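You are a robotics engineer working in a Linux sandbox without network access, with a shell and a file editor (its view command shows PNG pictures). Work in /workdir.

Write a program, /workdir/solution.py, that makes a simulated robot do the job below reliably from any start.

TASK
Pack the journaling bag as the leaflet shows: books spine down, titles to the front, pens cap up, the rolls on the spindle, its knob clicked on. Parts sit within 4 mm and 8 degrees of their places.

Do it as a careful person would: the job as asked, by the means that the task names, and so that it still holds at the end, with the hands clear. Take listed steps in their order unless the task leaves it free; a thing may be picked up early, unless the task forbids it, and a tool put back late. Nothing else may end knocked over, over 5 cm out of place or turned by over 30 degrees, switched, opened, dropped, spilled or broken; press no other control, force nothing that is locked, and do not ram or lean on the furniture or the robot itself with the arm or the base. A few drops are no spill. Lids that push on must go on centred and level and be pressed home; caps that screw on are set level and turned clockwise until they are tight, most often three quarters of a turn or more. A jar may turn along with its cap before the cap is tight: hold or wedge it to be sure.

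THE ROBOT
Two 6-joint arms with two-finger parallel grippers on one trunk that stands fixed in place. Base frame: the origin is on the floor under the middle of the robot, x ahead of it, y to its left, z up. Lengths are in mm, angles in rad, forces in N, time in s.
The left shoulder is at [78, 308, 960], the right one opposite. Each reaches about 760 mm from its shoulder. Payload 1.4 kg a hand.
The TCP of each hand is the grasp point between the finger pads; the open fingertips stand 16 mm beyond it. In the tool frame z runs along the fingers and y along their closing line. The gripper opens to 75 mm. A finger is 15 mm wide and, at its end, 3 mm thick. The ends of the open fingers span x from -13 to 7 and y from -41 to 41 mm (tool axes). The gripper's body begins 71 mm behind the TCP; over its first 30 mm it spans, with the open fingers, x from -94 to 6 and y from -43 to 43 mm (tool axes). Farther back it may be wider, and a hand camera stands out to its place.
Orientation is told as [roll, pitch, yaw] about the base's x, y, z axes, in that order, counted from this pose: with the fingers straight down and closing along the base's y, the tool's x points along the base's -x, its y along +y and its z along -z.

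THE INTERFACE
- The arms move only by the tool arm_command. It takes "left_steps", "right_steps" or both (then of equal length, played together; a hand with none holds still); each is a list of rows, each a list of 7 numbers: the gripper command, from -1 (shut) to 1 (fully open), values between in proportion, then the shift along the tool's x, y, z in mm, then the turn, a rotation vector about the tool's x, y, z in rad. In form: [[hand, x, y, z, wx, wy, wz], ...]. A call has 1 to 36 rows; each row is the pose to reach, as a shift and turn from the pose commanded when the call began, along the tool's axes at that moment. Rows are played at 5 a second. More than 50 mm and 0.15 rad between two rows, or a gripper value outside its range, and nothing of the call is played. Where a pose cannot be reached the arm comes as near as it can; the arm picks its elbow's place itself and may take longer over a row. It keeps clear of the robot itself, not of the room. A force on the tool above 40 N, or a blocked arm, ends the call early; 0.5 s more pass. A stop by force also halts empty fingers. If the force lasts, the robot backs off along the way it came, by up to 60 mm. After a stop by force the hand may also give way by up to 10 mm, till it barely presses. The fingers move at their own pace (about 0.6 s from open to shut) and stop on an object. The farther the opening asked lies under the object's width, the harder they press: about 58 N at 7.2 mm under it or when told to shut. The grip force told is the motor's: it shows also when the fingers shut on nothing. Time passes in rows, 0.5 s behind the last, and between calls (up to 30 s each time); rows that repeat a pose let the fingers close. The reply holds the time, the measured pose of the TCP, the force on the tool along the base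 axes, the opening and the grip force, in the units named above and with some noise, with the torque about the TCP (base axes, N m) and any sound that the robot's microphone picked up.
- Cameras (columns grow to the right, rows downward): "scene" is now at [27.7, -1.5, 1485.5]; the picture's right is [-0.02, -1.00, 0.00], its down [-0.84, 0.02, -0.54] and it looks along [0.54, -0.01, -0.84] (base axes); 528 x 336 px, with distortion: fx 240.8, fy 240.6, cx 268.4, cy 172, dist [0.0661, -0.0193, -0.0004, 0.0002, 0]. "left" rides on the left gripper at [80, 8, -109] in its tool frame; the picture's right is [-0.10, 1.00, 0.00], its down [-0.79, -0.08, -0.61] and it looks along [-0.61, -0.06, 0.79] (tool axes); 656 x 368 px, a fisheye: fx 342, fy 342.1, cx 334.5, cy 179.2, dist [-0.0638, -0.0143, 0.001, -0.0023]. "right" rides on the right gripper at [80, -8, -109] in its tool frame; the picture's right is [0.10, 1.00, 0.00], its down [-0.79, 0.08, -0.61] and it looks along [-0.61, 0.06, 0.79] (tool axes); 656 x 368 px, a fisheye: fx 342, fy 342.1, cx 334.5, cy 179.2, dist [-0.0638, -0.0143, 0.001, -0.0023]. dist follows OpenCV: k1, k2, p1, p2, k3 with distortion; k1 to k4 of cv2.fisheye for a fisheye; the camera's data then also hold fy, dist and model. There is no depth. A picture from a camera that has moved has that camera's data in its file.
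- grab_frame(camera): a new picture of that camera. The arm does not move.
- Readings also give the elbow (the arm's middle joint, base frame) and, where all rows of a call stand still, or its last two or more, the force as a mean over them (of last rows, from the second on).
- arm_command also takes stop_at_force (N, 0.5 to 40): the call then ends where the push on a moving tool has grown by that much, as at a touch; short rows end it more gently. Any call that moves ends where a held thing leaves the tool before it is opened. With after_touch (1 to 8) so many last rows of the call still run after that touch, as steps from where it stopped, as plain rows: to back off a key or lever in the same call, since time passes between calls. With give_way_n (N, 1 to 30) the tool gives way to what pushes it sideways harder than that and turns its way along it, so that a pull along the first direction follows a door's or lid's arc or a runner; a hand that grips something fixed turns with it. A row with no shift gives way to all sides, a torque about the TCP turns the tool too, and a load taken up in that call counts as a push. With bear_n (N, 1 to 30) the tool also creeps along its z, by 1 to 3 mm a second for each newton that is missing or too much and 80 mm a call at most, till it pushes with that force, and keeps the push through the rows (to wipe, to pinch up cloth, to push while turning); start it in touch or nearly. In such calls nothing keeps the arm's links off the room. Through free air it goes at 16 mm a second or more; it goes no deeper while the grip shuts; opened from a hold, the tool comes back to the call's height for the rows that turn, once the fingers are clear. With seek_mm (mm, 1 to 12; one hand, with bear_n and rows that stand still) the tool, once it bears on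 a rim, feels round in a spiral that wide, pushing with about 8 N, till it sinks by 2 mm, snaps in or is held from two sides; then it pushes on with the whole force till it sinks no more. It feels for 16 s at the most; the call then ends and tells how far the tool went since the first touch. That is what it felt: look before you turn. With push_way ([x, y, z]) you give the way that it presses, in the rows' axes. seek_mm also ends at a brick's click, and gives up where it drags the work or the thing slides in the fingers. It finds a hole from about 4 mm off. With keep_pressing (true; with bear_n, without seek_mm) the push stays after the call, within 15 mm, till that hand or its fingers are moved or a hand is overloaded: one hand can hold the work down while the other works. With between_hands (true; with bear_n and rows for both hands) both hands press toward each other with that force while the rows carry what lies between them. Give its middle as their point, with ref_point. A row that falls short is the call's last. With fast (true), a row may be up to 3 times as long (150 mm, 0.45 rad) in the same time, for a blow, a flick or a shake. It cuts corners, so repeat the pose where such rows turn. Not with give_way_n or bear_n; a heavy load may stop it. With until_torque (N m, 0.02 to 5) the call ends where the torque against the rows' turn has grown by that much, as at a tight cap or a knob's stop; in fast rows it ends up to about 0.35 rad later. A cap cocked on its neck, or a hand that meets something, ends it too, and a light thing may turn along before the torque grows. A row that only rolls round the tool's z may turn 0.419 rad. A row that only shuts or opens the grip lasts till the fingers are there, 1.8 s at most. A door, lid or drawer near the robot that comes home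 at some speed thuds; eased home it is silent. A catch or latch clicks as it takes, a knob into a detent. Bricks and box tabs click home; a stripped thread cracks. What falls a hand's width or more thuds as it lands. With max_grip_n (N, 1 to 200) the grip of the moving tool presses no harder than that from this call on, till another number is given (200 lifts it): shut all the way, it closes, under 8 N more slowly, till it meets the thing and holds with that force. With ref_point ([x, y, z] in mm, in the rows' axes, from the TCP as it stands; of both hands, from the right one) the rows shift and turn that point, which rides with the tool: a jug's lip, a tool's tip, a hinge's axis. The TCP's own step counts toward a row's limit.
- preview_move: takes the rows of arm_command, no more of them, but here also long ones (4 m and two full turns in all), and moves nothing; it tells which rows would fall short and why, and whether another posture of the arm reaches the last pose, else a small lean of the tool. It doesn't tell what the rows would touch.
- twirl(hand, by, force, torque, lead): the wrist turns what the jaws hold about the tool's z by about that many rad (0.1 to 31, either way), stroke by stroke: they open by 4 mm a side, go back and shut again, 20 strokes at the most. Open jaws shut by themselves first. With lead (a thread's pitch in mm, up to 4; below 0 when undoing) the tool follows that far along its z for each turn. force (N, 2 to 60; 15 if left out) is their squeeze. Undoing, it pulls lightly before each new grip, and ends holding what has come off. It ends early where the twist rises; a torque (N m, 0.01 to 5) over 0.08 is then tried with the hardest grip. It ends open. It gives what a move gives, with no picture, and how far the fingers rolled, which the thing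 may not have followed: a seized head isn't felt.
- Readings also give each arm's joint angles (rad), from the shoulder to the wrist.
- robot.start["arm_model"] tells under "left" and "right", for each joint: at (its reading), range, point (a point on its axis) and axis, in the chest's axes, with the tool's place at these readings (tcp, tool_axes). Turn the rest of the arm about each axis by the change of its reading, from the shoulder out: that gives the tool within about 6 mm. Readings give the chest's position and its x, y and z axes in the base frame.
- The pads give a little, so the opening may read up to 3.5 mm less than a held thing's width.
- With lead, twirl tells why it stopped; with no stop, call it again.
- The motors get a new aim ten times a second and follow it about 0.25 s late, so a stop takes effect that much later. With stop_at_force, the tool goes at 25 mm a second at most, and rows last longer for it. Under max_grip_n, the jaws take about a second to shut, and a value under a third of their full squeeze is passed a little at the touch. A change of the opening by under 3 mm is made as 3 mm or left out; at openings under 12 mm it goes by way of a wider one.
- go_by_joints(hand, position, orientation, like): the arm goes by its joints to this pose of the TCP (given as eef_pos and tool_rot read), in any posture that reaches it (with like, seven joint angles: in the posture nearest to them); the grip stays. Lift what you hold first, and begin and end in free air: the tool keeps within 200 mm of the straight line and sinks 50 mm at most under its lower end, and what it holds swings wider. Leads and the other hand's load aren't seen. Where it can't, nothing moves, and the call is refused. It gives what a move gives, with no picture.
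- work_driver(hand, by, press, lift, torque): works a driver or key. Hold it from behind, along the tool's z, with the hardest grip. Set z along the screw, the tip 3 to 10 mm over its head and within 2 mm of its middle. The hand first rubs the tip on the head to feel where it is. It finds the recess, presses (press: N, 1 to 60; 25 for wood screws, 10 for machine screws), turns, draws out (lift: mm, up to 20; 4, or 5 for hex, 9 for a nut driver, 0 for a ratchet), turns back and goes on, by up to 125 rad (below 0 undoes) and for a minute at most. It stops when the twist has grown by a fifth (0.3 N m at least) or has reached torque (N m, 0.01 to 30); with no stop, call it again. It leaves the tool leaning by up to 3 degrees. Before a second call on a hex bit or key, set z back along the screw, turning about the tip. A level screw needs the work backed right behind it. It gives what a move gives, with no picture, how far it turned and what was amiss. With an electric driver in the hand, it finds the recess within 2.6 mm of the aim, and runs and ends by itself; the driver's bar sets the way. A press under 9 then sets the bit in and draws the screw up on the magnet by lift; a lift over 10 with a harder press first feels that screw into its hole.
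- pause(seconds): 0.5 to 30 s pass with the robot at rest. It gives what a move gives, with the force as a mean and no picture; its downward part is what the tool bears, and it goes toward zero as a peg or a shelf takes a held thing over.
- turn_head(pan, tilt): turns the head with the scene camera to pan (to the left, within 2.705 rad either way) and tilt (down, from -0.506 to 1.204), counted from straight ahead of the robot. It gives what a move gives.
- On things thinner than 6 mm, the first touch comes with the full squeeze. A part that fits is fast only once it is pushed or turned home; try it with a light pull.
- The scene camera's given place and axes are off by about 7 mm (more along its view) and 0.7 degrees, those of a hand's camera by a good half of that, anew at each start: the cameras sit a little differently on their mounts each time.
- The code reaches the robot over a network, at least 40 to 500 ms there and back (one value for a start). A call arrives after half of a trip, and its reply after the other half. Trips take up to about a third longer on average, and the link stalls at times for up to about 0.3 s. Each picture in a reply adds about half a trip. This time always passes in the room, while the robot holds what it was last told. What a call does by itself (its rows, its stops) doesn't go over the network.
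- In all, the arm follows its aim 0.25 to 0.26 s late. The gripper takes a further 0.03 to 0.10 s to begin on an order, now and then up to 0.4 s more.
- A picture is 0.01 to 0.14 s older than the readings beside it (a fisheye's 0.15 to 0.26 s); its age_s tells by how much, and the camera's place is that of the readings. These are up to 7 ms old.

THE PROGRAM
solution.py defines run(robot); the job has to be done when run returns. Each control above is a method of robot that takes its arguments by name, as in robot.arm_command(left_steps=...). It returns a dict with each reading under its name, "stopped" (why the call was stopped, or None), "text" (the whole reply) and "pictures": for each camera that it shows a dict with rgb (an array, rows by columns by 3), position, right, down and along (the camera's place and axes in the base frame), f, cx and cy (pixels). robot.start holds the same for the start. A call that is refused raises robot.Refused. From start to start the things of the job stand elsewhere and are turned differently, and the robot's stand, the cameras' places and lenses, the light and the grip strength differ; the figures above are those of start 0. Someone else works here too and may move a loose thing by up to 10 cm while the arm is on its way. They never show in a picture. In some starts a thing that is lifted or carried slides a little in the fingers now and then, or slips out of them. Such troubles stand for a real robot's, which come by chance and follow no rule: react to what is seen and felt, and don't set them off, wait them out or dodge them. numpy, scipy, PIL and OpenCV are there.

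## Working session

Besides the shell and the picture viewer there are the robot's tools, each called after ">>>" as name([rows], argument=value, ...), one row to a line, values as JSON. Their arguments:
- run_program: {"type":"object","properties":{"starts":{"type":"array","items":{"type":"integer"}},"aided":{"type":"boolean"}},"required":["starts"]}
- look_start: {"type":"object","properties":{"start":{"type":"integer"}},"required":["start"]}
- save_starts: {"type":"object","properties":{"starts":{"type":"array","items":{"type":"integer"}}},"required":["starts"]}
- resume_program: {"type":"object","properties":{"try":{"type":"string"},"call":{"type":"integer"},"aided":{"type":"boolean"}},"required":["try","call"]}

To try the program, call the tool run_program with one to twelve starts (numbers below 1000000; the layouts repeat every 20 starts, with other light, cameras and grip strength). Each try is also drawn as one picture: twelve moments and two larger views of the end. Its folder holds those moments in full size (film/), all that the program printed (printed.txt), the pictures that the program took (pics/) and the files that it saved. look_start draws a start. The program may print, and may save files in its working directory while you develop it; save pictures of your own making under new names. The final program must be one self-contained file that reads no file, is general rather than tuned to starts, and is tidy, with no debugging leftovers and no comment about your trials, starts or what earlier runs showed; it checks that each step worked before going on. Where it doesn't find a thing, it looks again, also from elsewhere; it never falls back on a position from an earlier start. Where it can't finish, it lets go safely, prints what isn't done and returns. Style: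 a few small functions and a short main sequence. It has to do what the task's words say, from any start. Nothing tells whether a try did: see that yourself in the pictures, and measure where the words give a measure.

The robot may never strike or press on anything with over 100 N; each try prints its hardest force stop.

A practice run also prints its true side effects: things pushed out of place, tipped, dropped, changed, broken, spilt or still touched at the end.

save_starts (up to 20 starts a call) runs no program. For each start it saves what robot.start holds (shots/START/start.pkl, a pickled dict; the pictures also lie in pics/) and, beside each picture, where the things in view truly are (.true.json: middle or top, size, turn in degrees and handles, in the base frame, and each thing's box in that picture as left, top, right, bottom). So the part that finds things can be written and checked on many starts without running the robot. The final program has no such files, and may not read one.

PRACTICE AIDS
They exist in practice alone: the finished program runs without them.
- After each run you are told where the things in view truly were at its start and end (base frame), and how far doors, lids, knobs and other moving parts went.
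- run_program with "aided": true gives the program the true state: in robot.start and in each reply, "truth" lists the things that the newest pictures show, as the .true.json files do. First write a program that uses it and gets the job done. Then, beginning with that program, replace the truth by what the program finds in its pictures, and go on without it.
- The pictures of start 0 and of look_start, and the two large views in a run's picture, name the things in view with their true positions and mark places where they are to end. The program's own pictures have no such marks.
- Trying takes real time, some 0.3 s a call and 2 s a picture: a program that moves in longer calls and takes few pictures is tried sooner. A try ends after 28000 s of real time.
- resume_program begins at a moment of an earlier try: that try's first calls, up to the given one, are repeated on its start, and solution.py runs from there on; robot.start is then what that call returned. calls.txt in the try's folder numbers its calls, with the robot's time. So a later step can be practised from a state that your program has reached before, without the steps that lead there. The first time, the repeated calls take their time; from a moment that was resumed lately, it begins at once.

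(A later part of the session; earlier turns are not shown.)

```bash
cd /workdir; cat src/p9_job.py
```

```text
# ---------------------------------------------------------------- planning a part's way

@dataclass
class Plan:
    """Which arm takes a part, with the tool's pose in the part's axes and the width gripped, and where to."""
    cost: float
    arm: Arm
    grip: np.ndarray
    width: float
    place: Place


def turned(pose, turns):
    return pose @ spin(2, np.arange(turns) * 2 * np.pi / turns)


def depth_of(part):
    """How deep a part stands in its hole."""
    if part.carrier is None:
        return 0
    return max({'bag': DECK_Z, 'rack': RACK_Z, 'block': BLOCK_Z}[part.carrier.name] - part.local[2, 3], 0)


def rate_picks(room, arm, part, pose, depth):
    return rate_holds(arm, grips_for(part.shape), turned(pose, places()[part.name].turns), room.obstacles(part), depth, 12)


def rate_puts(room, arm, part, place, grips):
    gaps = [gap for gap in (0, 5, 10, 16, 22) if gap <= place.depth / 2]
    poses = turned(room.things[place.carrier].pose @ place.pose, place.turns)
    return rate_holds(arm, grips, poses, room.obstacles(part), place.depth, 5, gaps)


def stations(room, part):
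    """Where a part can be set down on its way: where it came from, or on a free place on top of the rack."""
    if part.name in homes():
        return [homes()[part.name]]
    spots = [shift(x, y, RACK_Z) for x in (-60, 0, 60) for y in (-38.5, 0, 37.5)]
    balls = lambda spot: np.c_[apply(room.things['rack'].pose @ spot, [(0, 0, 30)]), 28]
    turns = places()[part.name].turns
    return [Place('rack', spot @ spin(2, np.pi / 2), 0, turns) for spot in spots if clearance(balls(spot), room.blocks(part)) > 0]


def plan_move(room, part, place):
    """The next move of a part: straight to its place, or to a station if that makes the way much easier."""
    grips = grips_for(part.shape)
    picks = {arm: rate_picks(room, arm, part, part.pose, depth_of(part)) for arm in room.arms}
    puts = {arm: rate_puts(room, arm, part, place, grips)[0] for arm in room.arms}

    def plan_for(arm, target, costs):
        costs = costs + grips.costs + picks[arm][0]
        best = costs.argmin()
        return Plan(costs[best], arm, inverse(part.pose) @ picks[arm][1][best] @ grips.poses[best], grips.widths[best], target)

    plans = [plan_for(arm, place, puts[arm]) for arm in room.arms]
    for station in stations(room, part) if min(plan.cost for plan in plans) > 7 and part.name not in homes() else ():
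        pose = room.things[station.carrier].pose @ station.pose
        onward = min([(grips.costs + rate_picks(room, arm, part, pose, 0)[0] + puts[arm]).min()
                      for arm in room.arms if puts[arm].min() < 30], default=np.inf)
        plans += [plan_for(arm, station, rate_puts(room, arm, part, station, grips)[0] + onward + 3)
                  for arm in room.arms if picks[arm][0].min() < 30]
    return min(plans, key=lambda plan: plan.cost)


# ---------------------------------------------------------------- taking a part

def confirm(room, arm, *things):
    """Look with a hand at what it holds and at some things, which have to be where they are thought to be."""
    missed = room.look(arm, *things, *filter(None, [arm.held])).missed
    for thing in things:
        if thing in missed:
            raise Mishap(f'the {thing.name} is not where it was', thing)


def slide(arm, pose, height, pace, touching=False):
    """Move the tool straight up or down to a height above a pose."""
    start = arm.true_pose(arm.meant)[2, 3] - pose[2, 3]
    heights = np.linspace(start, height, int(abs(height - start) / 8) + 2)
    arm.follow(column(arm, pose, heights[1:]), pace, touching)


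def pinched(arm, part):
    """A part's pose in the tool's axes once the fingers have centred it and set it square to themselves."""
    local = inverse(arm.pose) @ part.pose
    across = unit(local[1, :3] * (1, 1, 0))
    across = local[:3, :3] @ (across if part.shape.round else across.round())
    local = shift(z=PAD) @ pose_of(np.r_[0, 0, 0, np.cross(across, (0, 1, 0))]) @ shift(z=-PAD) @ local
    return shift(y=-local[1, 3]) @ local


def take(room, part, plan, just_found):
    """Grip a part and lift it clear of its hole."""
    arm, depth = plan.arm, depth_of(part)
    arm.asked = min(plan.width + 16, WIDE_OPEN)
    room.go(arm, part.pose @ plan.grip)
    if part not in room.look(arm, part).shown and not just_found:
        raise Mishap(f'the {part.name} is not where it was', part)
    for retreat in (12, 12, 0):
        slide(arm, part.pose @ plan.grip, 0, 14)
        room.look(arm, part)
        miss = apply(inverse(part.pose @ plan.grip) @ arm.pose, [(0, 0, PAD)])[0] - (0, 0, PAD)
        if (np.abs(miss) < (3, 4, 4)).all() or not retreat:
            break
        slide(arm, part.pose @ plan.grip, retreat, 14)
    local = pinched(arm, part)
    arm.set_grip(0, max_grip_n=20 if part.name in (*ROLLS, 'eraser') else 200)
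    if not max(1, plan.width - 6) < arm.opening < plan.width + 4:
        raise Mishap(f'the grip on the {part.name} has failed', part)
    part.rest = part.carrier, part.local
    part.put(local, adjoint(inverse(local)) * (0.8, 0.2, 0.8, 0.003, 0.012, 0.003), arm)
    arm.held, arm.gripped, arm.snapped = part, arm.opening, False
    slide(arm, arm.true_pose(arm.meant), depth + 15, 10)
    confirm(room, arm)


# ---------------------------------------------------------------- setting a part into its place

def entry_poses(mouth, way, tilt, stages):
    """A part's poses at its hole. Each stage gives the shift along `way` and across it, the height,
    and the share of the tilt, which leans the part toward `way`."""
    along, across, height, share = np.array(stages, float).T
    aside = np.outer(along, unit(way)) + np.outer(across, unit(way)[::-1] * (-1, 1))
    return mouth @ pose_of(np.c_[aside, height, np.outer(share, np.r_[(way * tilt)[::-1] * (-1, 1), 0])])


def choose_tilt(room, arm, mouth):
    """The way to lean a part, how far about each axis, and how far to draw its foot back, so that
    one edge of the foot leads into the hole. The knob has the hole itself, and leans the other way."""
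    part, obstacles, options = arm.held, [room.clutter, *room.blocks()], []
    foot = np.ptp(part.shape.skin[part.shape.skin[:, 2] < 1, :2], axis=0)
    most = np.full(2, -0.14) if part.name == 'knob' else np.minimum(0.14, 2.8 / foot)
    shares = (0,) if part.name in ROLLS else (1, 0.7, 0.45, 0)
    for angle, share in itertools.product(np.arange(1, 9, 1 if part.shape.round else 2) * np.pi / 4, shares):
        way, tilt, back = np.sqrt(2) * np.array([np.cos(angle), np.sin(angle)]), share * most, 3 * share ** 0.6
        joints = arm.joints_for(entry_poses(mouth, way, tilt, [(-back, 0, 8, 1), (back, 0, 0, 1.1)]) @ inverse(part.local))
        balls = arm_balls(arm, joints, arm.opening, part)
        room_left = clearance(balls[:, balls[1, :, 2] > mouth[2, 3] + 12], obstacles).min()
        cost = np.exp((2 - room_left) / 2) + np.exp(-arm.leeway(joints).min() / 0.05) - 2 * share
        options.append((cost + RANDOM.uniform(0, 0.2), way, tilt, back))
    return min(options, key=lambda option: option[0])[1:]


class Insertion:
    """A held part on its way into a place."""

    def __init__(self, room, arm, place):
        self.room, self.arm, self.part, self.carrier = room, arm, arm.held, room.things[place.carrier]
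        held = Grips(inverse(self.part.local)[None], np.array([arm.opening]), np.zeros(1))
        (self.cost,), (pose,), (self.gap,) = rate_puts(room, arm, self.part, place, held)
        self.seat, self.depth = inverse(self.carrier.pose) @ pose, place.depth

    @property
    def mouth(self):
        return self.carrier.pose @ self.seat @ shift(z=self.depth)

    @property
    def tool(self):
        """The tool's pose with the part's foot in the hole's mouth."""
        return self.mouth @ inverse(self.part.local)

    @property
    def offset(self):
        return (inverse(self.mouth) @ self.part.pose)[:3, 3]

    def move(self, way, tilt, stages, pace, touching=True):
        """Go through some stages of entry; the last number of each tells how hard the foot is to bear down."""
        stages, foot = np.array(stages, float), self.part.local[:3, 3]
        joints, _ = reach_for(self.arm, entry_poses(self.mouth, way, tilt, stages[:, :4]) @ inverse(self.part.local), foot, LEANS)
        self.arm.follow(self.arm.bearing(joints, foot, stages[:, 4]), pace, touching)

    def enter(self):
        """Set the part's foot on the hole, draw it across until it drops in, and right the part. Tells whether it went in."""
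        way, tilt, back = choose_tilt(self.room, self.arm, self.mouth)
        self.move(way, tilt, [(0, 0, np.clip(self.offset[2], 12, 30), 0, 0), (-back, 0, 9, 1, 0)], 7, touching=False)
        confirm(self.room, self.arm, self.carrier)
        self.move(way, tilt, [(-back, 0, 3, 1, 0), (-back, 0, -2, 1, 0), (-back, 0, -2, 1, 5)], 3)
        if not back:
            confirm(self.room, self.arm, self.carrier)
            way = -self.offset[:2]
        pull = 5 + np.linalg.norm(self.part.local[:3, 3]) / 20 + RANDOM.uniform(-2, 4)
        if back or self.offset[2] > -3:
            self.move(way, tilt, [(pull, across, -2, 1, 6) for across in (0, 5, -5, 0)] + [(0.4 * pull, 0, -5, 0, 6)], 5)
        self.move(way, tilt, [(0, 0, -9, 0, 5)], 5)
        return self.offset[2] < -min(5, self.depth / 4)

    def sink(self):
        """Push the part down as far as the hand can go with it. Tells whether it got there."""
        for extra in (0 if self.gap else 5, 12, 20):
            slide(self.arm, self.tool, self.gap - self.depth - extra, 6, touching=True)
            if self.offset[2] < self.gap - self.depth + 4:
                return True
        return False

    def click(self):
        """Press the part on ever harder. Tells whether it was heard to snap on, or else holds against a light pull."""
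        with contextlib.suppress(Mishap):
            for extra in range(25, 130, 12):
                if not self.arm.snapped and self.arm.force[2] < 30:
                    slide(self.arm, self.tool, -self.depth - extra, 5, touching=True)
        slide(self.arm, self.tool, -self.depth - 4, 10, touching=True)
        if self.arm.snapped:
            return True
        seated = self.offset[2]
        slide(self.arm, self.tool, seated + 12, 4, touching=True)
        fast = self.offset[2] < seated + 4
        slide(self.arm, self.tool, seated - 2, 4, touching=True)
        return fast

    def carry_out(self):
        self.room.go(self.arm, self.tool)
        confirm(self.room, self.arm, self.carrier)
        for _ in range(6):
            if (not self.depth or self.enter()) and (self.click() if self.part.name == 'knob' and self.depth else self.sink()):
                return
            slide(self.arm, self.tool, 12, 7, touching=True)
            self.part.loosen(0.3 * self.room.doubt(self.part))
        raise Mishap(f'the {self.part.name} does not go in', self.carrier)


def release(room, arm):
    """Open the fingers as wide as there is room for, and lift them clear."""
    part, openings = arm.held, arm.opening + np.array([20, 14, 10, 7])
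    roomy = [clearance(arm_balls(arm, arm.joints, opening), room.obstacles(part)[1:]) > 2 for opening in openings[:-1]]
    arm.set_grip(openings[np.argmax(roomy + [True])])
    arm.unload()
    slide(arm, arm.true_pose(arm.meant), 50, 12)


def put(room, arm, place):
    """Set the held part into a place, let go of it and see how it stands."""
    insertion = Insertion(room, arm, place)
    insertion.carry_out()
    part, carrier = insertion.part, insertion.carrier
    room.stand(part, carrier, insertion.seat)
    release(room, arm)
    confirm(room, arm, carrier, part)


def is_packed(part):
    place = places()[part.name]
    if not part.found or part.carrier is None or part.carrier.name != place.carrier:
        return False
    error = inverse(place.pose) @ part.local
    return np.linalg.norm(apply(error, [part.shape.centre])[0] - part.shape.centre) < 3.5 and error[2, 2] > np.cos(np.radians(7))


# ---------------------------------------------------------------- the job

TRIES = 10


def recover(room, mishap):
    """Get the hands clear after a mishap, and give up the place of the thing that is in doubt."""
    print(f'Trying again: {mishap}.')
    for arm in room.arms:
        if arm.has_dropped:
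            room.lose(arm.held)
            arm.unload()
    if mishap.thing:
        room.lose(mishap.thing)
    for arm in room.arms:
        if not arm.parked:
            if not arm.held and not arm.asked:
                arm.set_grip(arm.opening + 12)
            with contextlib.suppress(Mishap):
                slide(arm, arm.pose, 80, 12, touching=True)


def best_station(room, part):
    return min(stations(room, part), key=lambda station: Insertion(room, part.carrier, station).cost)


def pack(room, part):
    """Bring a part to its place in the bag, by way of a station if need be. Tells whether it is there."""
    targets = iter(())
    for _ in range(TRIES):
        try:
            just_found = not part.found
            room.find_again(part)
            if is_packed(part):
                return True
            if part.carrier not in room.arms:
                plan = plan_move(room, part, places()[part.name])
                targets = iter([plan.place] * 2)
                take(room, part, plan, just_found)
            put(room, part.carrier, next(targets, None) or best_station(room, part))
        except Mishap as mishap:
            recover(room, mishap)
    return is_packed(part)


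def run(robot):
    room = Room(robot)
    room.survey()
    for name in places():
        if not pack(room, room.things[name]):
            print(f'Not done: {name}')
            break
    for arm in room.arms:
        room.park(arm)
```

```bash
cd /workdir; ls; ls dev; cat dev/build.sh dev/hook.py dev/e7.py dev/sub.py dev/n.sh dev/show.py dev/m.py dev/ck.py; ls tries 2>/dev/null | tail -20
```

```text
dev
pics
runs
shots
solution.py
src
start0
v
all.py
ba_bag.py
bag.pkl
base0.py
build.sh
c1.py
c2.py
c3.py
ck.py
e1.py
e2.py
e3.py
e4.py
e5.py
e6.py
e7.py
fake.py
feas.py
feas2.py
fit_all.py
fit_finger.py
hook.py
jm.py
k1.py
l1.py
lib.py
lm.py
m.py
mont.py
n.sh
pf.py
poses.txt
q.py
q1.py
q2.py
replay0.py
replay10.py
s1.py
s10.py
s11.py
s12.py
s13.py
s14.py
s15.py
s16.py
s17.py
s18.py
s19.py
s2.py
s20.py
s21.py
s22.py
s23.py
s24.py
s25.py
s26.py
s3.py
s30.py
s31.py
s32.py
s33.py
s34.py
s35.py
s36.py
s37.py
s38.py
s39.py
s4.py
s5.py
s6.py
s7.py
s8.py
s9.py
shapefit.py
show.py
sub.py
sv.py
t.py
t10.py
t11.py
t12.py
t13.py
t14.py
t15.py
t2.py
t3.py
t4.py
t5.py
t6.py
t7.py
t8.py
t9.py
tr.py
txt.py
ws.py
x.py
#!/bin/bash
# build.sh [experiment.py] : dev build of solution.py
cd /workdir; cat src/p[0-9]*.py dev/hook.py ${1:+dev/$1} > solution.py; python -c "compile(open('solution.py').read(),'s','exec')"


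# ================================================================ development hook
import pickle, time, traceback, sys, os
np.set_printoptions(suppress=True, linewidth=170, precision=1)
LOG = []; REAL = {}; SHOTS = []; LASTFIT = []; STATE = {}
NOTES = open('notes.txt', 'w') if 'run_path' in __name__ else sys.stdout
def say(*a): print(f'[{len(LOG)}]', *a, flush=True, file=NOTES)
class Spy:
    def __init__(s, robot): s.r, s.start, s.Refused = robot, robot.start, robot.Refused
    def __getattr__(s, name):
        if name.startswith('__'): raise AttributeError(name)
        def call(**kw):
            t0 = time.time(); r = getattr(s.r, name)(**kw); REAL[name] = REAL.get(name, 0) + time.time() - t0
            slim = dict(r)
            if 'pictures' in r: slim['pictures'] = {k: {**p, 'rgb': None} for k, p in r['pictures'].items()}
            LOG.append((name, kw, slim)); s.last = r
            for line in r.get('text', '').split('\n'):
                if any(w in line.lower() for w in ('sound', 'click', 'thud', 'heard', 'microphone', 'left the', 'slip', 'leant')): say('TEXT', line[:200])
            if r.get('stopped'): say('STOPPED', r['stopped'])
            return r
        return call
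    def __reduce__(s): return (int, (0,))
def wrap(owner, name, after=None, before=None):
    old = getattr(owner, name) if not isinstance(owner, dict) else owner[name]
    def new(*a, **k):
        if before: before(*a, **k)
        r = old(*a, **k)
        if after: after(r, *a, **k)
        return r
    setattr(owner, name, new) if not isinstance(owner, dict) else owner.__setitem__(name, new)
wrap(Room, 'fit', lambda fit, *a: LASTFIT.append(fit))
def after_track(ok, room, view, camera, thing):
    if not SHOTS or SHOTS[-1]['call'] != len(LOG): SHOTS.append(dict(call=len(LOG), fits={}))
    s = SHOTS[-1]; fit = LASTFIT[0] if len(LASTFIT) == 1 or LASTFIT[-1].quality < LASTFIT[0].quality else LASTFIT[-1]
    s['fits'][thing.name] = (fit.quality, fit.length, max([f.step for f in LASTFIT if f.quality > 0.9 * fit.quality] or [fit.step], key=np.linalg.norm), LASTFIT[0].quality); LASTFIT.clear()
    s['camera'] = camera.pose; s['poses'] = {t.name: t.pose for t in room.known()}; s['arms'] = [(a.side, a.opening, a.pose) for a in room.arms]
wrap(Room, 'track', after_track)
def fits(named=()): return ' '.join(f"{n[:6]}:{f'{q0:.2f}>' if q > q0 * 1.07 else ''}{q:.2f}/{l:.0f}/{np.linalg.norm(st[:3]):.1f}" for n, (q, l, st, q0) in SHOTS[-1]['fits'].items() if l > 60 or n in named)
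wrap(Room, 'look', lambda r, room, arm, *p: say('  look', arm.name[0], fits([t.name for t in p])))
wrap(globals(), 'appraise', lambda r, views, shape, pose, scene: r[0] > 0.25 and say('  appraise', len(views), f'{shape.radius:.0f} {r[0]:.2f}', r[1][:2, 3]))
wrap(Room, 'find_parts', lambda r, room, parts, views: [say('found' if t.found else 'MISSING', t.name, t.pose[:2, 3], np.degrees(heading(t.pose)).round()) for t in parts])
wrap(globals(), 'plan_move', lambda p, room, part, place: say('PLAN', part.name, p.arm.name, f'{p.cost:.1f} w{p.width:.0f}', p.grip[:3, 3], p.grip[:3, 2], p.place.carrier, p.place.pose[:2, 3]))
wrap(globals(), 'take', lambda r, room, part, plan, *a: say('taken', f'{plan.arm.opening:.1f}', step_of(inverse(plan.grip) @ inverse(part.local)) * (1, 1, 1, 57, 57, 57)))
def offs(i): s = step_of(inverse(i.mouth) @ i.part.pose); return f'xyz {s[:3]} deg {np.degrees(s[3:])} F {i.arm.force}'
wrap(Insertion, '__init__', lambda r, i, *a: say('insertion', f'cost {i.cost:.1f} gap {i.gap}'))
wrap(Insertion, 'move', lambda r, i, way, tilt, stages, *a, **k: say('   move', np.array(stages[-1], float), way, np.degrees(tilt), offs(i)))
wrap(Insertion, 'enter', lambda r, i: say('ENTER', i.part.name, r))
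wrap(Insertion, 'sink', lambda r, i: say('SINK', i.part.name, r, offs(i)))
wrap(Insertion, 'click', lambda r, i: say('CLICK', r, offs(i)))
wrap(globals(), 'slide', lambda r, arm, pose, height, pace, touching=False: touching and say('   slide', height, f'{(arm.pose - pose)[:3, 3]}', arm.force))
wrap(globals(), 'recover', None, lambda room, m: say('MISHAP', m))
def after_pack(ok, room, part):
    e = step_of(inverse(places()[part.name].pose) @ part.local); say('PACKED' if ok else 'FAILED', part.name, e[:3], np.degrees(e[3:5])); dump()
wrap(globals(), 'pack', after_pack, lambda room, part: (say('=====', part.name), checkpoint(room)))
def register():
    import types
    m = types.ModuleType('<run_path>'); m.__dict__.update(globals()); sys.modules['<run_path>'] = m
def checkpoint(room):
    if 'run_path' in __name__:
        register(); keep = room.clutter.points, {n: t.shape for n, t in room.things.items()}; room.clutter.points = None
        for t in room.things.values(): t.shape = None
        pickle.dump(room, open(f'ck_{len(LOG)}.pkl', 'wb')); room.clutter.points = keep[0]
        for n, t in room.things.items(): t.shape = keep[1][n]
def restore(robot, folder, call):
    register(); room = pickle.load(open(f'/workdir/runs/{folder}/ck_{call}.pkl', 'rb'))
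    room.robot = robot; LOG.extend([None] * call); room.clutter.points = Clutter().points
    shapes = {'leaflet': leaflet_shape(), 'bag': bag_shape(), 'rack': rack_shape(), 'block': block_shape()} | part_shapes()
    for n, t in room.things.items(): t.shape = shapes[n]
    for a in room.arms: a.robot = robot
    return room
def dump():
    if 'run_path' in __name__: pickle.dump(dict(start={k: v for k, v in STATE['start'].items() if k != 'pictures'}, log=LOG, shots=SHOTS), open('log.pkl', 'wb'))
_run = run
def run(robot):
    spy = Spy(robot); t0 = time.time(); STATE['start'] = robot.start
    try: globals().get('experiment', _run)(spy)
    except BaseException: print("CRASH"); traceback.print_exc(file=NOTES)
    print(f'end real {time.time() - t0:.0f}s cpu {time.process_time():.0f}s rss {__import__("resource").getrusage(0).ru_maxrss // 1000}', {k: round(v) for k, v in REAL.items()})
    dump()

TRIES = 6
def experiment(robot):
    if time.time() - os.path.getmtime('/workdir/solution.py') > 1200: print('LATE'); return
    room = Room(robot); room.survey(); failed = 0
    def stop(room, m):
        if 'not to be seen' in str(m) and not m.thing: raise TimeoutError
    wrap(globals(), 'recover', None, stop)
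    for name in places():
        try: ok = pack(room, room.things[name])
        except TimeoutError: ok = False; say('GIVEN UP', name)
        if not ok:
            print('FAILED', name); failed += 1
            if any(a.held for a in room.arms) or failed > 1 or len(LOG) > 600: return
    for arm in room.arms: room.park(arm)
def sub(f,a,b):
    import glob
    p,=glob.glob(f'/workdir/src/{f}*'); s=open(p).read(); assert s.count(a)==1,(f,a,s.count(a)); open(p,'w').write(s.replace(a,b))
#!/bin/bash
# n.sh run start from to : notes between two calls
awk -v a=$3 -v b=$4 '{n=substr($1,2)+0} n>=a && n<=b' /workdir/runs/$(printf %03d $1)_start$2/notes.txt | sed 's/  */ /g; s/\[ /[/g; s/ \]/]/g' | cut -c1-${5:-150}
# show.py run start cols scale call.. [-n] [-c name width]: pictures of a logged run with the fitted outlines
from lib import *
SH={'leaflet':leaflet_shape(),'bag':bag_shape(),'rack':rack_shape(),'block':block_shape()}|part_shapes()
def load(run,start):
    d=f'/workdir/runs/{int(run):03d}_start{start}'; D=pickle.load(open(d+'/log.pkl','rb')); D['dir']=d; return D
def picture(D,call):
    (cam,p),=D['log'][call-1][2]['pictures'].items(); p=dict(p)
    files=sorted([f for f in glob.glob(D['dir']+'/pics/*.png') if '/000_' not in f],key=lambda f:int(f.split('/')[-1].split('_')[0]))
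    f=files[sum(e is not None and e[0]=='grab_frame' for e in D['log'][:call])-1+(D['log'][0] is None)]; assert cam in f.split('/')[-1]
    p['rgb']=cv2.imread(f)[...,::-1].copy(); return p
def shot(D,call): return [s for s in D['shots'] if s['call']==call][-1]
def view_of(D,call):
    s=shot(D,call); return View(picture(D,call),s['camera'],[(gripper_shape(a,round(w,1)),p) for a,w,p in s['arms']]),{n:(SH[n],p) for n,p in s['poses'].items()}
def outlines(D,call,names=None):
    v,sc=view_of(D,call)
    return v,[Outline(v,*sc[n],[x for k,x in sc.items() if k!=n],2000) for n in names or shot(D,call)['fits'] if n in sc]
def draw(D,c,scale,bare=False,crop=None,gain=1.3):
    try: v,o=outlines(D,c)
    except IndexError: p=picture(D,c); v,o=View(p,given_pose(p),[]),[]
    if crop:
        n=[k for k in SH if k.startswith(crop[0])][0]; at=v.project(apply(inverse(v.pose)@shot(D,c)['poses'][n],[SH[n].centre]))[0]
        im=np.ascontiguousarray(overlay(v,[] if bare else o,scale,(at,crop[1]),gain))
    else:
        im=overlay(v,[] if bare else o,max(scale,1),gain=gain); im=cv2.resize(np.ascontiguousarray(im),(int(656*scale),int(368*scale)),interpolation=cv2.INTER_AREA)
    cv2.putText(im,str(c),(4,16),0,.55,(0,255,255),1); return im
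if __name__=='__main__':
    a=sys.argv[1:]; crop=None
    if '-c' in a: i=a.index('-c'); crop=(a[i+1],int(a[i+2])); a=a[:i]+a[i+3:]
    bare='-n' in a; a=[x for x in a if x!='-n']; D=load(a[0],a[1])
    tile([draw(D,c,float(a[3]),bare,crop) for c in list(map(int,a[4:])) or [s['call'] for s in D['shots']]],int(a[2]))
# m.py run cols scale start:call.. : pictures from several starts
from show import *
a=sys.argv; ims=[]
for x in a[4:]:
    s,c=x.split(':'); im=draw(load(a[1],s),int(c),float(a[3])); cv2.putText(im,s,(50,16),0,.55,(0,255,0),1); ims.append(im)
tile(ims,int(a[2]))
from show import *
import types, lib
def ck(run,start,call):
    m=types.ModuleType('<run_path>'); m.__dict__.update(lib.__dict__); sys.modules['<run_path>']=m
    room=pickle.load(open(f'/workdir/runs/{run:03d}_start{start}/ck_{call}.pkl','rb')); room.clutter.points=Clutter().points
    for n,t in room.things.items(): t.shape=SH[n]
    return room
def heightmap(room,s=5):
    c=room.clutter; h=(c.distances<0).sum(-1)
    im=cv2.applyColorMap(np.uint8(h*9),cv2.COLORMAP_JET); im[h==0]=0
    return np.ascontiguousarray(cv2.resize(im,None,fx=s,fy=s,interpolation=cv2.INTER_NEAREST)[::-1,::-1])
def at(p,s=5): return int((800-p[1])/10*s-s/2),int((900-p[0])/10*s-s/2)
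```

```bash
cd /workdir; cat dev/lib.py dev/t15.py dev/t14.py dev/fake.py; ls runs | tail -40; ls shots | head -50; df -h . | tail -1
```

```text
import glob,pickle,json,time,sys
exec(compile(''.join(open(f).read() for f in sorted(glob.glob('/workdir/src/p[0-9]*.py'))),'/workdir/dev/all.py','exec'))
open('/workdir/dev/all.py','w').write(''.join(open(f).read() for f in sorted(glob.glob('/workdir/src/p[0-9]*.py'))))
np.set_printoptions(suppress=True,linewidth=170,precision=2)
def truth(s):
    T=[]
    for f in glob.glob(f'/workdir/shots/{s}/pics/*.true.json'):
        L=json.load(open(f))['things']
        if len(L)>len(T): T=L
    return T
def overlay(view,outs,s=2,crop=None,gain=1):
    im=cv2.resize(np.clip(view.picture['rgb'][...,::-1]*float(gain),0,255).astype(np.uint8),None,fx=s,fy=s,interpolation=cv2.INTER_CUBIC)
    k=im.shape[1]/view.size[0]
    for o in outs:
        if len(o.pixels)==0: continue
        d,l=o.match(np.zeros(6),2.)
        for p,a,b in zip(o.pixels,d,l):
            c=(0,255,0) if b>.3 and abs(a)<.7 else (0,255,255) if b>.3 else (0,0,255)
            cv2.circle(im,tuple(((p+.5)*k-.5).round().astype(int)),0 if s<2 else 1,c,-1)
    if crop is not None:
        (x,y),w=crop; im=cv2.getRectSubPix(im,(int(w*s),int(w*s)),(float(x*s),float(y*s)))
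    return im[::-1,::-1] if view.fisheye else im
def tile(ims,cols,f='a'):
    ims=list(ims)
    while len(ims)%cols: ims.append(ims[0]*0)
    cv2.imwrite(f'/workdir/v/{f}.png',np.vstack([np.hstack(ims[i:i+cols]) for i in range(0,len(ims),cols)]))
# offline: the whole job on a kinematic robot with perfect sight
from t14 import *
import types
room,f=setup(DIRS[int(sys.argv[1])]); t0=time.time()
def look(arm,*parts): return types.SimpleNamespace(shown=list(room.things.values()),missed=[])
room.look=look; Insertion.click=lambda s: True
_take=lib.take
def take(room,part,plan,*a): f.width=plan.width-2; _take(room,part,plan,*a)
lib.take=take
for name in places():
    print(name,pack(room,room.things[name]),f.calls,f.rows,f'{time.time()-t0:.0f}',flush=True)
# offline: the whole job on a kinematic robot with perfect sight
from sv import *
from fake import Fake
import lib
TN={'correction roller':'correction roller','peg stamp':'peg stamp','small ink pad':'ink pad'}
def setup(d):
    V,T,D=survey(d); n=int(d[-2:]); f=Fake(n%20); room=Room(f)
    mk=lambda s,p:View(p,s['camera'],[(gripper_shape(a,round(w,1)),q) for a,w,q in s['arms']])
    for c in room.carriers: c.put(V[-1][0]['poses'][c.name],np.zeros(6))
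    L=pickle.load(open(d+'/loose.pkl','rb')); L['knob']=on_table(*KNOB[n],0)
    if n==35: L['black roll']=on_table(376,430,0)
    for t in truth(n%20):
        if t['name'] in TN: L[TN[t['name']]]=on_table(*t['centre'][:2],np.radians(t['yaw']))
    for k,p in L.items(): room.things[k].put(p,np.zeros(6))
    for e in V: room.chart(mk(*e))
    return room,f
if __name__=='__main__':
  for i in sys.argv[1:]:
    d=DIRS[int(i)]; room,f=setup(d); out=[]; t0=time.time()
    for name,place in places().items():
        part=room.things[name]
        if not part.found: out.append(name+' ???'); continue
        for k in range(3):
            p=plan_move(room,part,place); out.append(f"{name[:4]}:{p.arm.name[0]}{p.cost:.0f}{'' if p.place is place else '>'}")
            room.stand(part,room.things[p.place.carrier],p.place.pose)
            if p.place is place: break
    print(d[-2:],' '.join(out),f'{time.time()-t0:.0f}s',flush=True)
# a purely kinematic robot with perfect sight, for checking the logic
from lib import *
NAMES={'journaling bag':'bag','book rack':'rack','pen block':'block'}
class Fake:
    Refused=Exception
    def __init__(s,n):
        s.start=pickle.load(open(f'/workdir/shots/{n}/start.pkl','rb')); s.state=dict(s.start); s.cmd={}; s.calls=0; s.rows=0
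        for a in ('left','right'):
            p=shift(*s.start[a+'_eef_pos']); p[:3,:3]=Rotation.from_euler('xyz',s.start[a+'_tool_rot']).as_matrix(); s.cmd[a]=p@DOWN
        s.state.update(stopped=None,text='heard: click'); s.width=0
    def arm_command(s,left_steps=None,right_steps=None,**k):
        a,rows=('left',left_steps) if left_steps else ('right',right_steps); rows=np.array(rows); s.calls+=1; s.rows+=len(rows)
        P=s.cmd[a]@pose_of(rows[:,1:]); Q=np.concatenate([s.cmd[a][None],P]); d=step_of(inverse(Q[:-1])@Q[1:])
        assert len(rows)<=36 and np.linalg.norm(d[:,:3],axis=1).max()<50 and np.linalg.norm(d[:,3:],axis=1).max()<.15, d
        side=1 if a=='right' else -1; q=s.__dict__.setdefault('q',{}).get(a,backward(side,s.cmd[a]))
        for c in backward(side,P): q=np.clip(q,c-FRICTION,c+FRICTION)
        s.q[a]=q; M=forward(side,q)
        s.cmd[a]=P[-1]; s.state[a+'_eef_pos']=M[:3,3]; s.state[a+'_tool_rot']=Rotation.from_matrix((M@DOWN)[:3,:3]).as_euler('xyz')
        s.state[a+'_gripper_width']=max((rows[-1,0]+1)*37.5,s.width if rows[-1,0]==-1 else 0)
        return dict(s.state)
    def turn_head(s,**k): pass
    def go_by_joints(s,**k): pass
013_start13
014_start20
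014_start21
014_start22
014_start23
014_start24
014_start25
014_start26
014_start27
015_start28
015_start29
015_start30
015_start31
015_start32
015_start34
015_start35
016_start33
016_start36
016_start37
016_start38
016_start40
016_start43
017_start41
017_start42
017_start44
017_start45
017_start46
017_start47
017_start49
018_start41
019_start50
019_start51
019_start52
019_start53
019_start54
019_start55
019_start56
019_start57
019_start58
019_start59
0
1
10
11
12
13
14
15
16
17
18
19
2
3
4
5
6
7
8
9
/dev/vda        252G  5.4G   76G   7% /
```

```bash
cd /workdir/dev; ./n.sh 19 54 245 420 170
```

```text
[245] move [2.7 0. -5. 0. 6.] [1. 1.] [8. 8.] xyz [1.8 1.8 -13.8] deg [-0.7 0.3 -0.3] F [2.3 2.1 -0.2]
[246] move [0. 0. -9. 0. 5.] [1. 1.] [8. 8.] xyz [1. 1.3 -15.7] deg [-0.3 0.1 -0.3] F [3.3 1.6 0.3]
[246] ENTER eraser True
[247] slide -27 [0.5 -0.5 -23.6] [-0.3 -1.3 2.6]
[247] SINK eraser True xyz [0.4 0.8 -23.5] deg [0.4 0.2 -0.4] F [-0.3 -1.3 2.6]
[250] look r bag:0.49/2549/1.1 rack:0.56/1685/0.4 eraser:0.65/153/0.4
[250] PACKED eraser [0.3 -0.1 -0.] [1.5 0.5]
[250] ===== correction roller
[250] PLAN correction roller right 5.0 w12 [2.1 -0. 70.7] [-0.3 0. -1.] bag [-40. -53.8]
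[252] look r bag:0.58/423/1.4 block:0.48/64/0.4 correc:0.00/0/0.0 leafle:0.49/60/0.4
[252] MISHAP the correction roller is not where it was
[253] slide 80 [-6.4 -2.2 72.3] [2.9 0.9 0.9]
[255] look r bag:0.65/716/1.1 block:0.35>0.39/279/0.8 correc:0.48/194/1.0 ink pa:0.36>0.39/177/2.4
[255] PLAN correction roller right 4.5 w22 [0. 4. 69.9] [-0. -0.5 -0.9] bag [-40. -53.8]
[257] look r bag:0.50/1035/1.4 rack:0.67/118/0.2 correc:0.54/241/0.4
[259] look r bag:0.47/764/0.5 correc:0.33/172/0.6
[262] look r bag:0.47/766/0.5 correc:0.27/170/0.5
[265] look r bag:0.47/792/0.9 correc:0.32/162/0.8
[266] MISHAP the grip on the correction roller has failed
[268] slide 80 [-4.1 -2.6 69.1] [2.7 1.1 -0.2]
[270] look r bag:0.63/750/0.7 block:0.38/305/0.6 correc:0.53/194/1.2 ink pa:0.41/162/0.8
[270] PLAN correction roller right 4.0 w22 [0. 4. 69.9] [-0. -0.5 -0.9] bag [-40. -53.8]
[272] look r bag:0.50/976/0.9 rack:0.66/171/0.1 correc:0.54/193/0.5
[274] look r bag:0.46/750/0.8 correc:0.31>0.34/161/0.6
[277] look r bag:0.51/848/0.2 correc:0.31/173/0.3
[278] MISHAP the grip on the correction roller has failed
[280] slide 80 [-7.1 -1.2 65.4] [-0.3 0.3 -0.8]
[282] look r bag:0.57/760/0.5 block:0.42/257/0.5 correc:0.51/187/4.2 ink pa:0.43/160/0.8
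[282] PLAN correction roller right 6.7 w12 [2.1 -0. 70.7] [-0.3 0. -1.] bag [-40. -53.8]
[284] look r bag:0.59/434/0.6 block:0.52/64/0.7 correc:0.00/0/0.0
[286] look r bag:0.54/294/0.7 correc:0.00/0/0.0
[289] look r bag:0.47/156/0.9 correc:0.00/0/0.0
[292] look r bag:0.48/328/0.9 correc:0.00/0/0.0
[292] taken 11.1 [3.1 -0. 1.9 -0. -5.6 0.]
[292] insertion cost 0.8 gap 0
[294] look r bag:0.54/753/1.5 rack:0.57/429/0.5 correc:0.34>0.37/329/3.3
[295] move [-3. 0. 9. 1. 0.] [1. 1.] [5.5 8.] xyz [-1.5 -6.1 6.1] deg [-8.5 5. -0.2] F [-2.5 -1.3 -0.7]
[296] look r bag:0.51/897/1.1 rack:0.60/218/0.2 correc:0.34/334/1.5
[297] move [-3. 0. -2. 1. 5.] [1. 1.] [5.5 8.] xyz [-2.6 -3.1 -4.1] deg [-8.1 5.4 0.3] F [-0.3 -0.7 2.7]
[298] move [2.9 0. -5. 0. 6.] [1. 1.] [5.5 8.] xyz [0.9 -0.5 -11.6] deg [-1. 0.4 0.3] F [2. 1.1 0.2]
[299] move [0. 0. -9. 0. 5.] [1. 1.] [5.5 8.] xyz [0. -2. -14.7] deg [-0.6 -0.1 0.] F [1.5 0.5 -0.2]
[299] ENTER correction roller True
[300] slide -27 [-1.6 1. -23.9] [0.7 -0.4 4.4]
[300] SINK correction roller True xyz [-1.3 -1.8 -23.9] deg [-0.2 0.2 0.1] F [0.7 -0.4 4.4]
[303] look r bag:0.47/1015/1.2 rack:0.63/311/0.3 correc:0.42/286/1.7
[303] PACKED correction roller [0.1 0.2 0.] [-0.6 0.3]
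[303] ===== peg stamp
[303] PLAN peg stamp right 2.5 w18 [-4. -0. 58.5] [0.5 0. -0.9] bag [22. -53.8]
[305] look r bag:0.47/450/1.3 rack:0.45>0.49/75/1.6 block:0.50/929/0.9 peg st:0.64/298/0.2 leafle:0.05>0.44/273/4.3
[307] look r bag:0.26>0.35/219/4.9 rack:0.48/61/1.4 block:0.48/827/0.6 peg st:0.39/298/1.3 leafle:0.75/162/2.3
[310] look r bag:0.49/292/0.8 rack:0.42>0.48/61/1.5 block:0.49/833/0.7 peg st:0.35/289/3.3 leafle:0.64/184/0.3
[310] taken 17.0 [-1.3 -0.3 -1.8 0.2 0.7 -0.2]
[310] insertion cost 0.2 gap 0
[312] look r bag:0.63/1715/3.0 rack:0.63/721/0.3 block:0.49/140/0.4 peg st:0.44>0.47/337/2.8 ink pa:0.62/75/0.2
[313] move [-3. 0. 9. 1. 0.] [1. 1.] [8. 8.] xyz [-4.8 -1.5 7.2] deg [-7.8 8.2 0.1] F [-1.9 -1. 0.]
[314] look r bag:0.57/2411/0.8 rack:0.60/650/0.3 block:0.60/217/0.6 peg st:0.39>0.46/283/3.5
[315] move [-3. 0. -2. 1. 5.] [1. 1.] [8. 8.] xyz [-3.5 -2.3 -0.9] deg [-8.4 8.3 -0.1] F [0.4 0.2 6.4]
[316] move [3.9 0. -5. 0. 6.] [1. 1.] [8. 8.] xyz [-1.6 -0.6 -0.6] deg [-1.4 0.3 0.5] F [-0.5 0.6 4.7]
[317] move [0. 0. -9. 0. 5.] [1. 1.] [8. 8.] xyz [-1. -0.7 -0.7] deg [-0.7 -0.1 0.5] F [0. 0.2 5.3]
[317] ENTER peg stamp False
[318] slide 12 [-2.6 -2.2 8.3] [-0.5 0. -0.9]
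[319] move [-3. 0. 9. 1. 0.] [1. 1.] [8. 8.] xyz [-5. -5.7 4.8] deg [-8.6 8.8 -0.3] F [-1.5 -1.8 0.4]
[320] look r bag:0.59/2430/0.4 rack:0.60/600/0.2 block:0.59/231/0.5 peg st:0.43/269/4.1
[321] move [-3. 0. -2. 1. 5.] [1. 1.] [8. 8.] xyz [-4.2 -3.5 -1.] deg [-8.6 8.3 0.2] F [-0.1 -1.7 5.9]
[322] move [3.6 0. -5. 0. 6.] [1. 1.] [8. 8.] xyz [-1.6 0.8 -9.4] deg [-1.2 1.1 0.4] F [2.5 2.8 -1.4]
[323] move [0. 0. -9. 0. 5.] [1. 1.] [8. 8.] xyz [-1.3 -0.7 -11.5] deg [-0.5 0.7 0.2] F [2.1 1.9 -1.3]
[323] ENTER peg stamp True
[324] slide -27 [0.4 0.1 -23.2] [-0.6 -0.3 4.4]
[324] SINK peg stamp True xyz [0. -0.2 -23.2] deg [-0.3 0.3 0.2] F [-0.6 -0.3 4.4]
[327] look r bag:0.55/2078/1.4 rack:0.60/565/0.7 block:0.59/220/0.7 peg st:0.62/272/0.9 ink pa:0.67/72/0.2
[327] PACKED peg stamp [0.1 0.7 0.2] [-0.1 0.6]
[327] ===== ink pad
[327] PLAN ink pad right 41.3 w35 [0. 7.4 48.1] [-0. -0.9 -0.4] bag [85.8 -53.8]
[329] look r ink pa:0.00/0/0.0 leafle:0.44>0.50/174/6.6
[329] MISHAP the ink pad is not where it was
[330] slide 80 [0.2 -0.2 79.2] [-0.8 -0.3 -1.5]
[332] look r bag:0.62/1310/2.3 rack:0.64/311/0.7 block:0.54/221/0.3 ink pa:0.49/117/1.6
[332] PLAN ink pad right 41.3 w35 [0. 7.4 48.1] [-0. -0.9 -0.4] bag [85.8 -53.8]
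[334] look r ink pa:0.00/0/0.0 leafle:0.46>0.54/171/9.0
[335] STOPPED stopped in row 10 (right hand): the force on the tool passed its limit at 45 N (the readings are from after the stop); the commanded pose is now the measure
[335] MISHAP the right arm was stopped
[336] slide 80 [-1.8 -3.3 68.4] [0.7 0.7 -0.2]
[336] PLAN ink pad right 41.3 w35 [-0. 7.4 48.1] [-0. -0.9 -0.4] bag [85.8 -53.8]
[338] look r bag:0.36/92/4.0 ink pa:0.00/0/0.0 leafle:0.47>0.53/193/9.0
[338] MISHAP the ink pad is not where it was
[339] slide 80 [-0.5 -4.4 76.8] [-1.3 0.1 -1.]
[341] look r bag:0.58/115/1.8 block:0.58/332/0.7 ink pa:0.53/125/0.2 leafle:0.83/198/2.0
[341] PLAN ink pad right 41.3 w35 [-0. 7.4 48.1] [-0. -0.9 -0.4] bag [85.8 -53.8]
[343] look r bag:0.37/95/2.9 ink pa:0.00/0/0.0 leafle:0.48/211/0.8
[344] STOPPED stopped in row 9 (right hand): the force on the tool passed its limit at 46 N (the readings are from after the stop); the commanded pose is now the measured
[344] MISHAP the right arm was stopped
[345] slide 80 [-2.2 -4.2 68.5] [-0.6 -0.3 -0.9]
[345] PLAN ink pad right 41.3 w35 [0. 7.4 48.1] [-0. -0.9 -0.4] bag [85.8 -53.8]
[347] look r bag:0.37/94/1.5 ink pa:0.00/0/0.0 leafle:0.47>0.51/193/7.0
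[347] MISHAP the ink pad is not where it was
[348] slide 80 [-3.3 -5.2 76.6] [0. -0.7 -0.8]
[350] look r bag:0.57/1296/1.8 rack:0.65/287/0.7 block:0.35>0.46/195/2.7 ink pa:0.49/102/1.7
[350] PLAN ink pad right 41.3 w35 [-0. 7.4 48.1] [-0. -0.9 -0.4] bag [85.8 -53.8]
[352] look r bag:0.42/87/1.5 ink pa:0.00/0/0.0 leafle:0.48/201/0.4
[353] STOPPED stopped in row 10 (right hand): the force on the tool passed its limit at 47 N (the readings are from after the stop); the commanded pose is now the measure
[353] MISHAP the right arm was stopped
[354] slide 80 [-3. -5.9 68.7] [-0.2 -0.7 -1.9]
[354] FAILED ink pad [479.7 -203. 712.6] [-0. 0.]
[354] ===== paste stick
[354] PLAN paste stick right 0.9 w20 [-1. -0.3 78.9] [0.1 0. -1.] bag [101.8 -20.9]
[356] look r bag:0.47>0.52/463/1.3 block:0.13>0.48/1061/4.4 paste :0.56/216/0.3 ink pa:0.36>0.48/98/2.8
[358] look r bag:0.49/272/0.9 block:0.47/1141/0.7 paste :0.53/313/0.4 ink pa:0.37>0.55/90/1.5
[361] look r bag:0.51/278/0.7 block:0.47/1163/0.4 paste :0.54/295/0.3 ink pa:0.44/85/0.5
[364] look r bag:0.49/286/0.6 block:0.47/1160/0.6 paste :0.54/308/0.3 ink pa:0.44/85/0.4
[367] look r bag:0.50/303/1.3 block:0.47/1074/0.8 paste :0.48/320/2.3 ink pa:0.44>0.51/83/1.2
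[367] taken 18.6 [-1.2 0.1 7.1 -0.3 0.3 -0.1]
[367] insertion cost 0.1 gap 0
[369] look r bag:0.54/1687/2.3 rack:0.62/114/0.8 block:0.51/668/0.6 paste :0.60/311/1.7
[370] move [-3. 0. 9. 1. 0.] [-0. -1.4] [8. 8.] xyz [2.7 -2.8 1.] deg [10.2 -0.3 -0.7] F [2.6 1.7 -0.5]
[371] look r bag:0.52/1521/1.8 block:0.52/856/0.2 paste :0.59/314/2.1
[372] move [-3. 0. -2. 1. 5.] [-0. -1.4] [8. 8.] xyz [0.2 0.2 -3.8] deg [11. -0.2 0.] F [0.7 -0.1 2.]
[373] move [3.1 0. -5. 0. 6.] [-0. -1.4] [8. 8.] xyz [-1.1 -3.6 -12.4] deg [-0.1 0.3 0.6] F [-0.6 -0.8 0.3]
[374] move [0. 0. -9. 0. 5.] [-0. -1.4] [8. 8.] xyz [-0.5 -2.4 -17.] deg [-0.5 0.3 0.4] F [-2.2 -1.3 -0.7]
[374] ENTER paste stick True
[375] slide -40 [-0.8 -1. -37.6] [-0.2 1.1 5.9]
[375] SINK paste stick True xyz [0.6 -1.3 -37.6] deg [-0.1 0.1 0.4] F [-0.2 1.1 5.9]
[378] look r bag:0.52/1917/1.5 rack:0.64/65/0.3 block:0.49/735/0.6 paste :0.63/176/0.6
[378] PACKED paste stick [0.3 -0.2 -0.] [0.1 0.4]
[378] ===== ruler
[378] PLAN ruler right 1.1 w4 [1. -0. 107.9] [-0.1 0. -1.] bag [52. -27.9]
[380] look r bag:0.50/1184/0.8 block:0.51/577/0.4 ruler:0.35/174/7.6 ink pa:0.48/84/0.5
[381] MISHAP the right arm is held up
[382] slide 80 [-8. -4. 66.5] [0.3 0.1 -0.5]
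[382] PLAN ruler right 1.4 w4 [2.1 0. 107.7] [-0.3 0. -1.] bag [52. -27.9]
[384] look r bag:0.47/1118/1.1 rack:0.56/106/0.4 block:0.51/459/0.3 ruler:0.21>0.45/165/1.8
[384] MISHAP the ruler is not where it was
[385] slide 80 [-8.7 -6.8 64.8] [-0.9 0. -1.3]
[387] look r bag:0.56/1809/1.8 rack:0.64/243/0.4 block:0.52/226/0.3 ruler:0.61/243/0.5 leafle:0.69/215/0.4
[387] PLAN ruler right 1.6 w4 [2.1 0. 122.7] [-0.3 0. -1.] bag [52. -27.9]
[389] look r bag:0.48/1180/1.3 rack:0.57/126/0.5 block:0.51/505/0.3 ruler:0.47/212/0.7
[390] MISHAP the right arm is held up
[391] slide 80 [-7.5 -6.4 66.1] [-1.5 0.2 -1.2]
[391] PLAN ruler right 1.7 w4 [2.1 0. 122.7] [-0.3 0. -1.] bag [52. -27.9]
[393] look r bag:0.49/1158/0.9 rack:0.58/119/0.1 block:0.51/495/0.2 ruler:0.48/191/0.1
[394] MISHAP the right arm is held up
[395] slide 80 [-8.4 -6. 67.2] [-0.5 -0.8 -0.4]
[395] PLAN ruler right 1.7 w4 [2.1 -0. 122.7] [-0.3 0. -1.] bag [52. -27.9]
[397] look r bag:0.47/1174/0.7 rack:0.55/119/0.1 block:0.51/498/0.3 ruler:0.50/192/0.1
[398] MISHAP the right arm is held up
[399] slide 80 [-8.2 -5.1 68.1] [-0.5 0.2 -0.8]
[399] PLAN ruler right 1.7 w4 [2.1 0. 122.7] [-0.3 0. -1.] bag [52. -27.9]
[401] look r bag:0.48/1159/0.7 rack:0.56/114/0.1 block:0.52/493/0.2 ruler:0.52/191/0.1
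[402] MISHAP the right arm is held up
[403] slide 80 [-8.7 -5.2 66.8] [-0.8 0.1 -1.2]
[403] FAILED ruler [-103.9 49.4 -4.] [-5. -0.1]
```

```bash
cd /workdir/dev; export OMP_NUM_THREADS=1 OPENBLAS_NUM_THREADS=1; rm -f ../v/a.png; python m.py 19 2 1 54:332 54:341 54:387 54:389 54:255 54:257; ls /workdir/runs/019_start54/ /workdir/runs/019_start54/film
```

```text
/workdir/runs/019_start54/:
calls.txt
ck_133.pkl
ck_151.pkl
ck_169.pkl
ck_188.pkl
ck_219.pkl
ck_250.pkl
ck_303.pkl
ck_327.pkl
ck_354.pkl
ck_378.pkl
ck_41.pkl
ck_60.pkl
ck_78.pkl
ck_96.pkl
film
film.png
log.pkl
notes.txt
pics
printed.txt
solution.py

/workdir/runs/019_start54/film:
00_0s.png
01_38s.png
02_84s.png
03_112s.png
04_180s.png
05_226s.png
06_316s.png
07_393s.png
08_462s.png
09_574s.png
10_791s.png
11_908s.png
```

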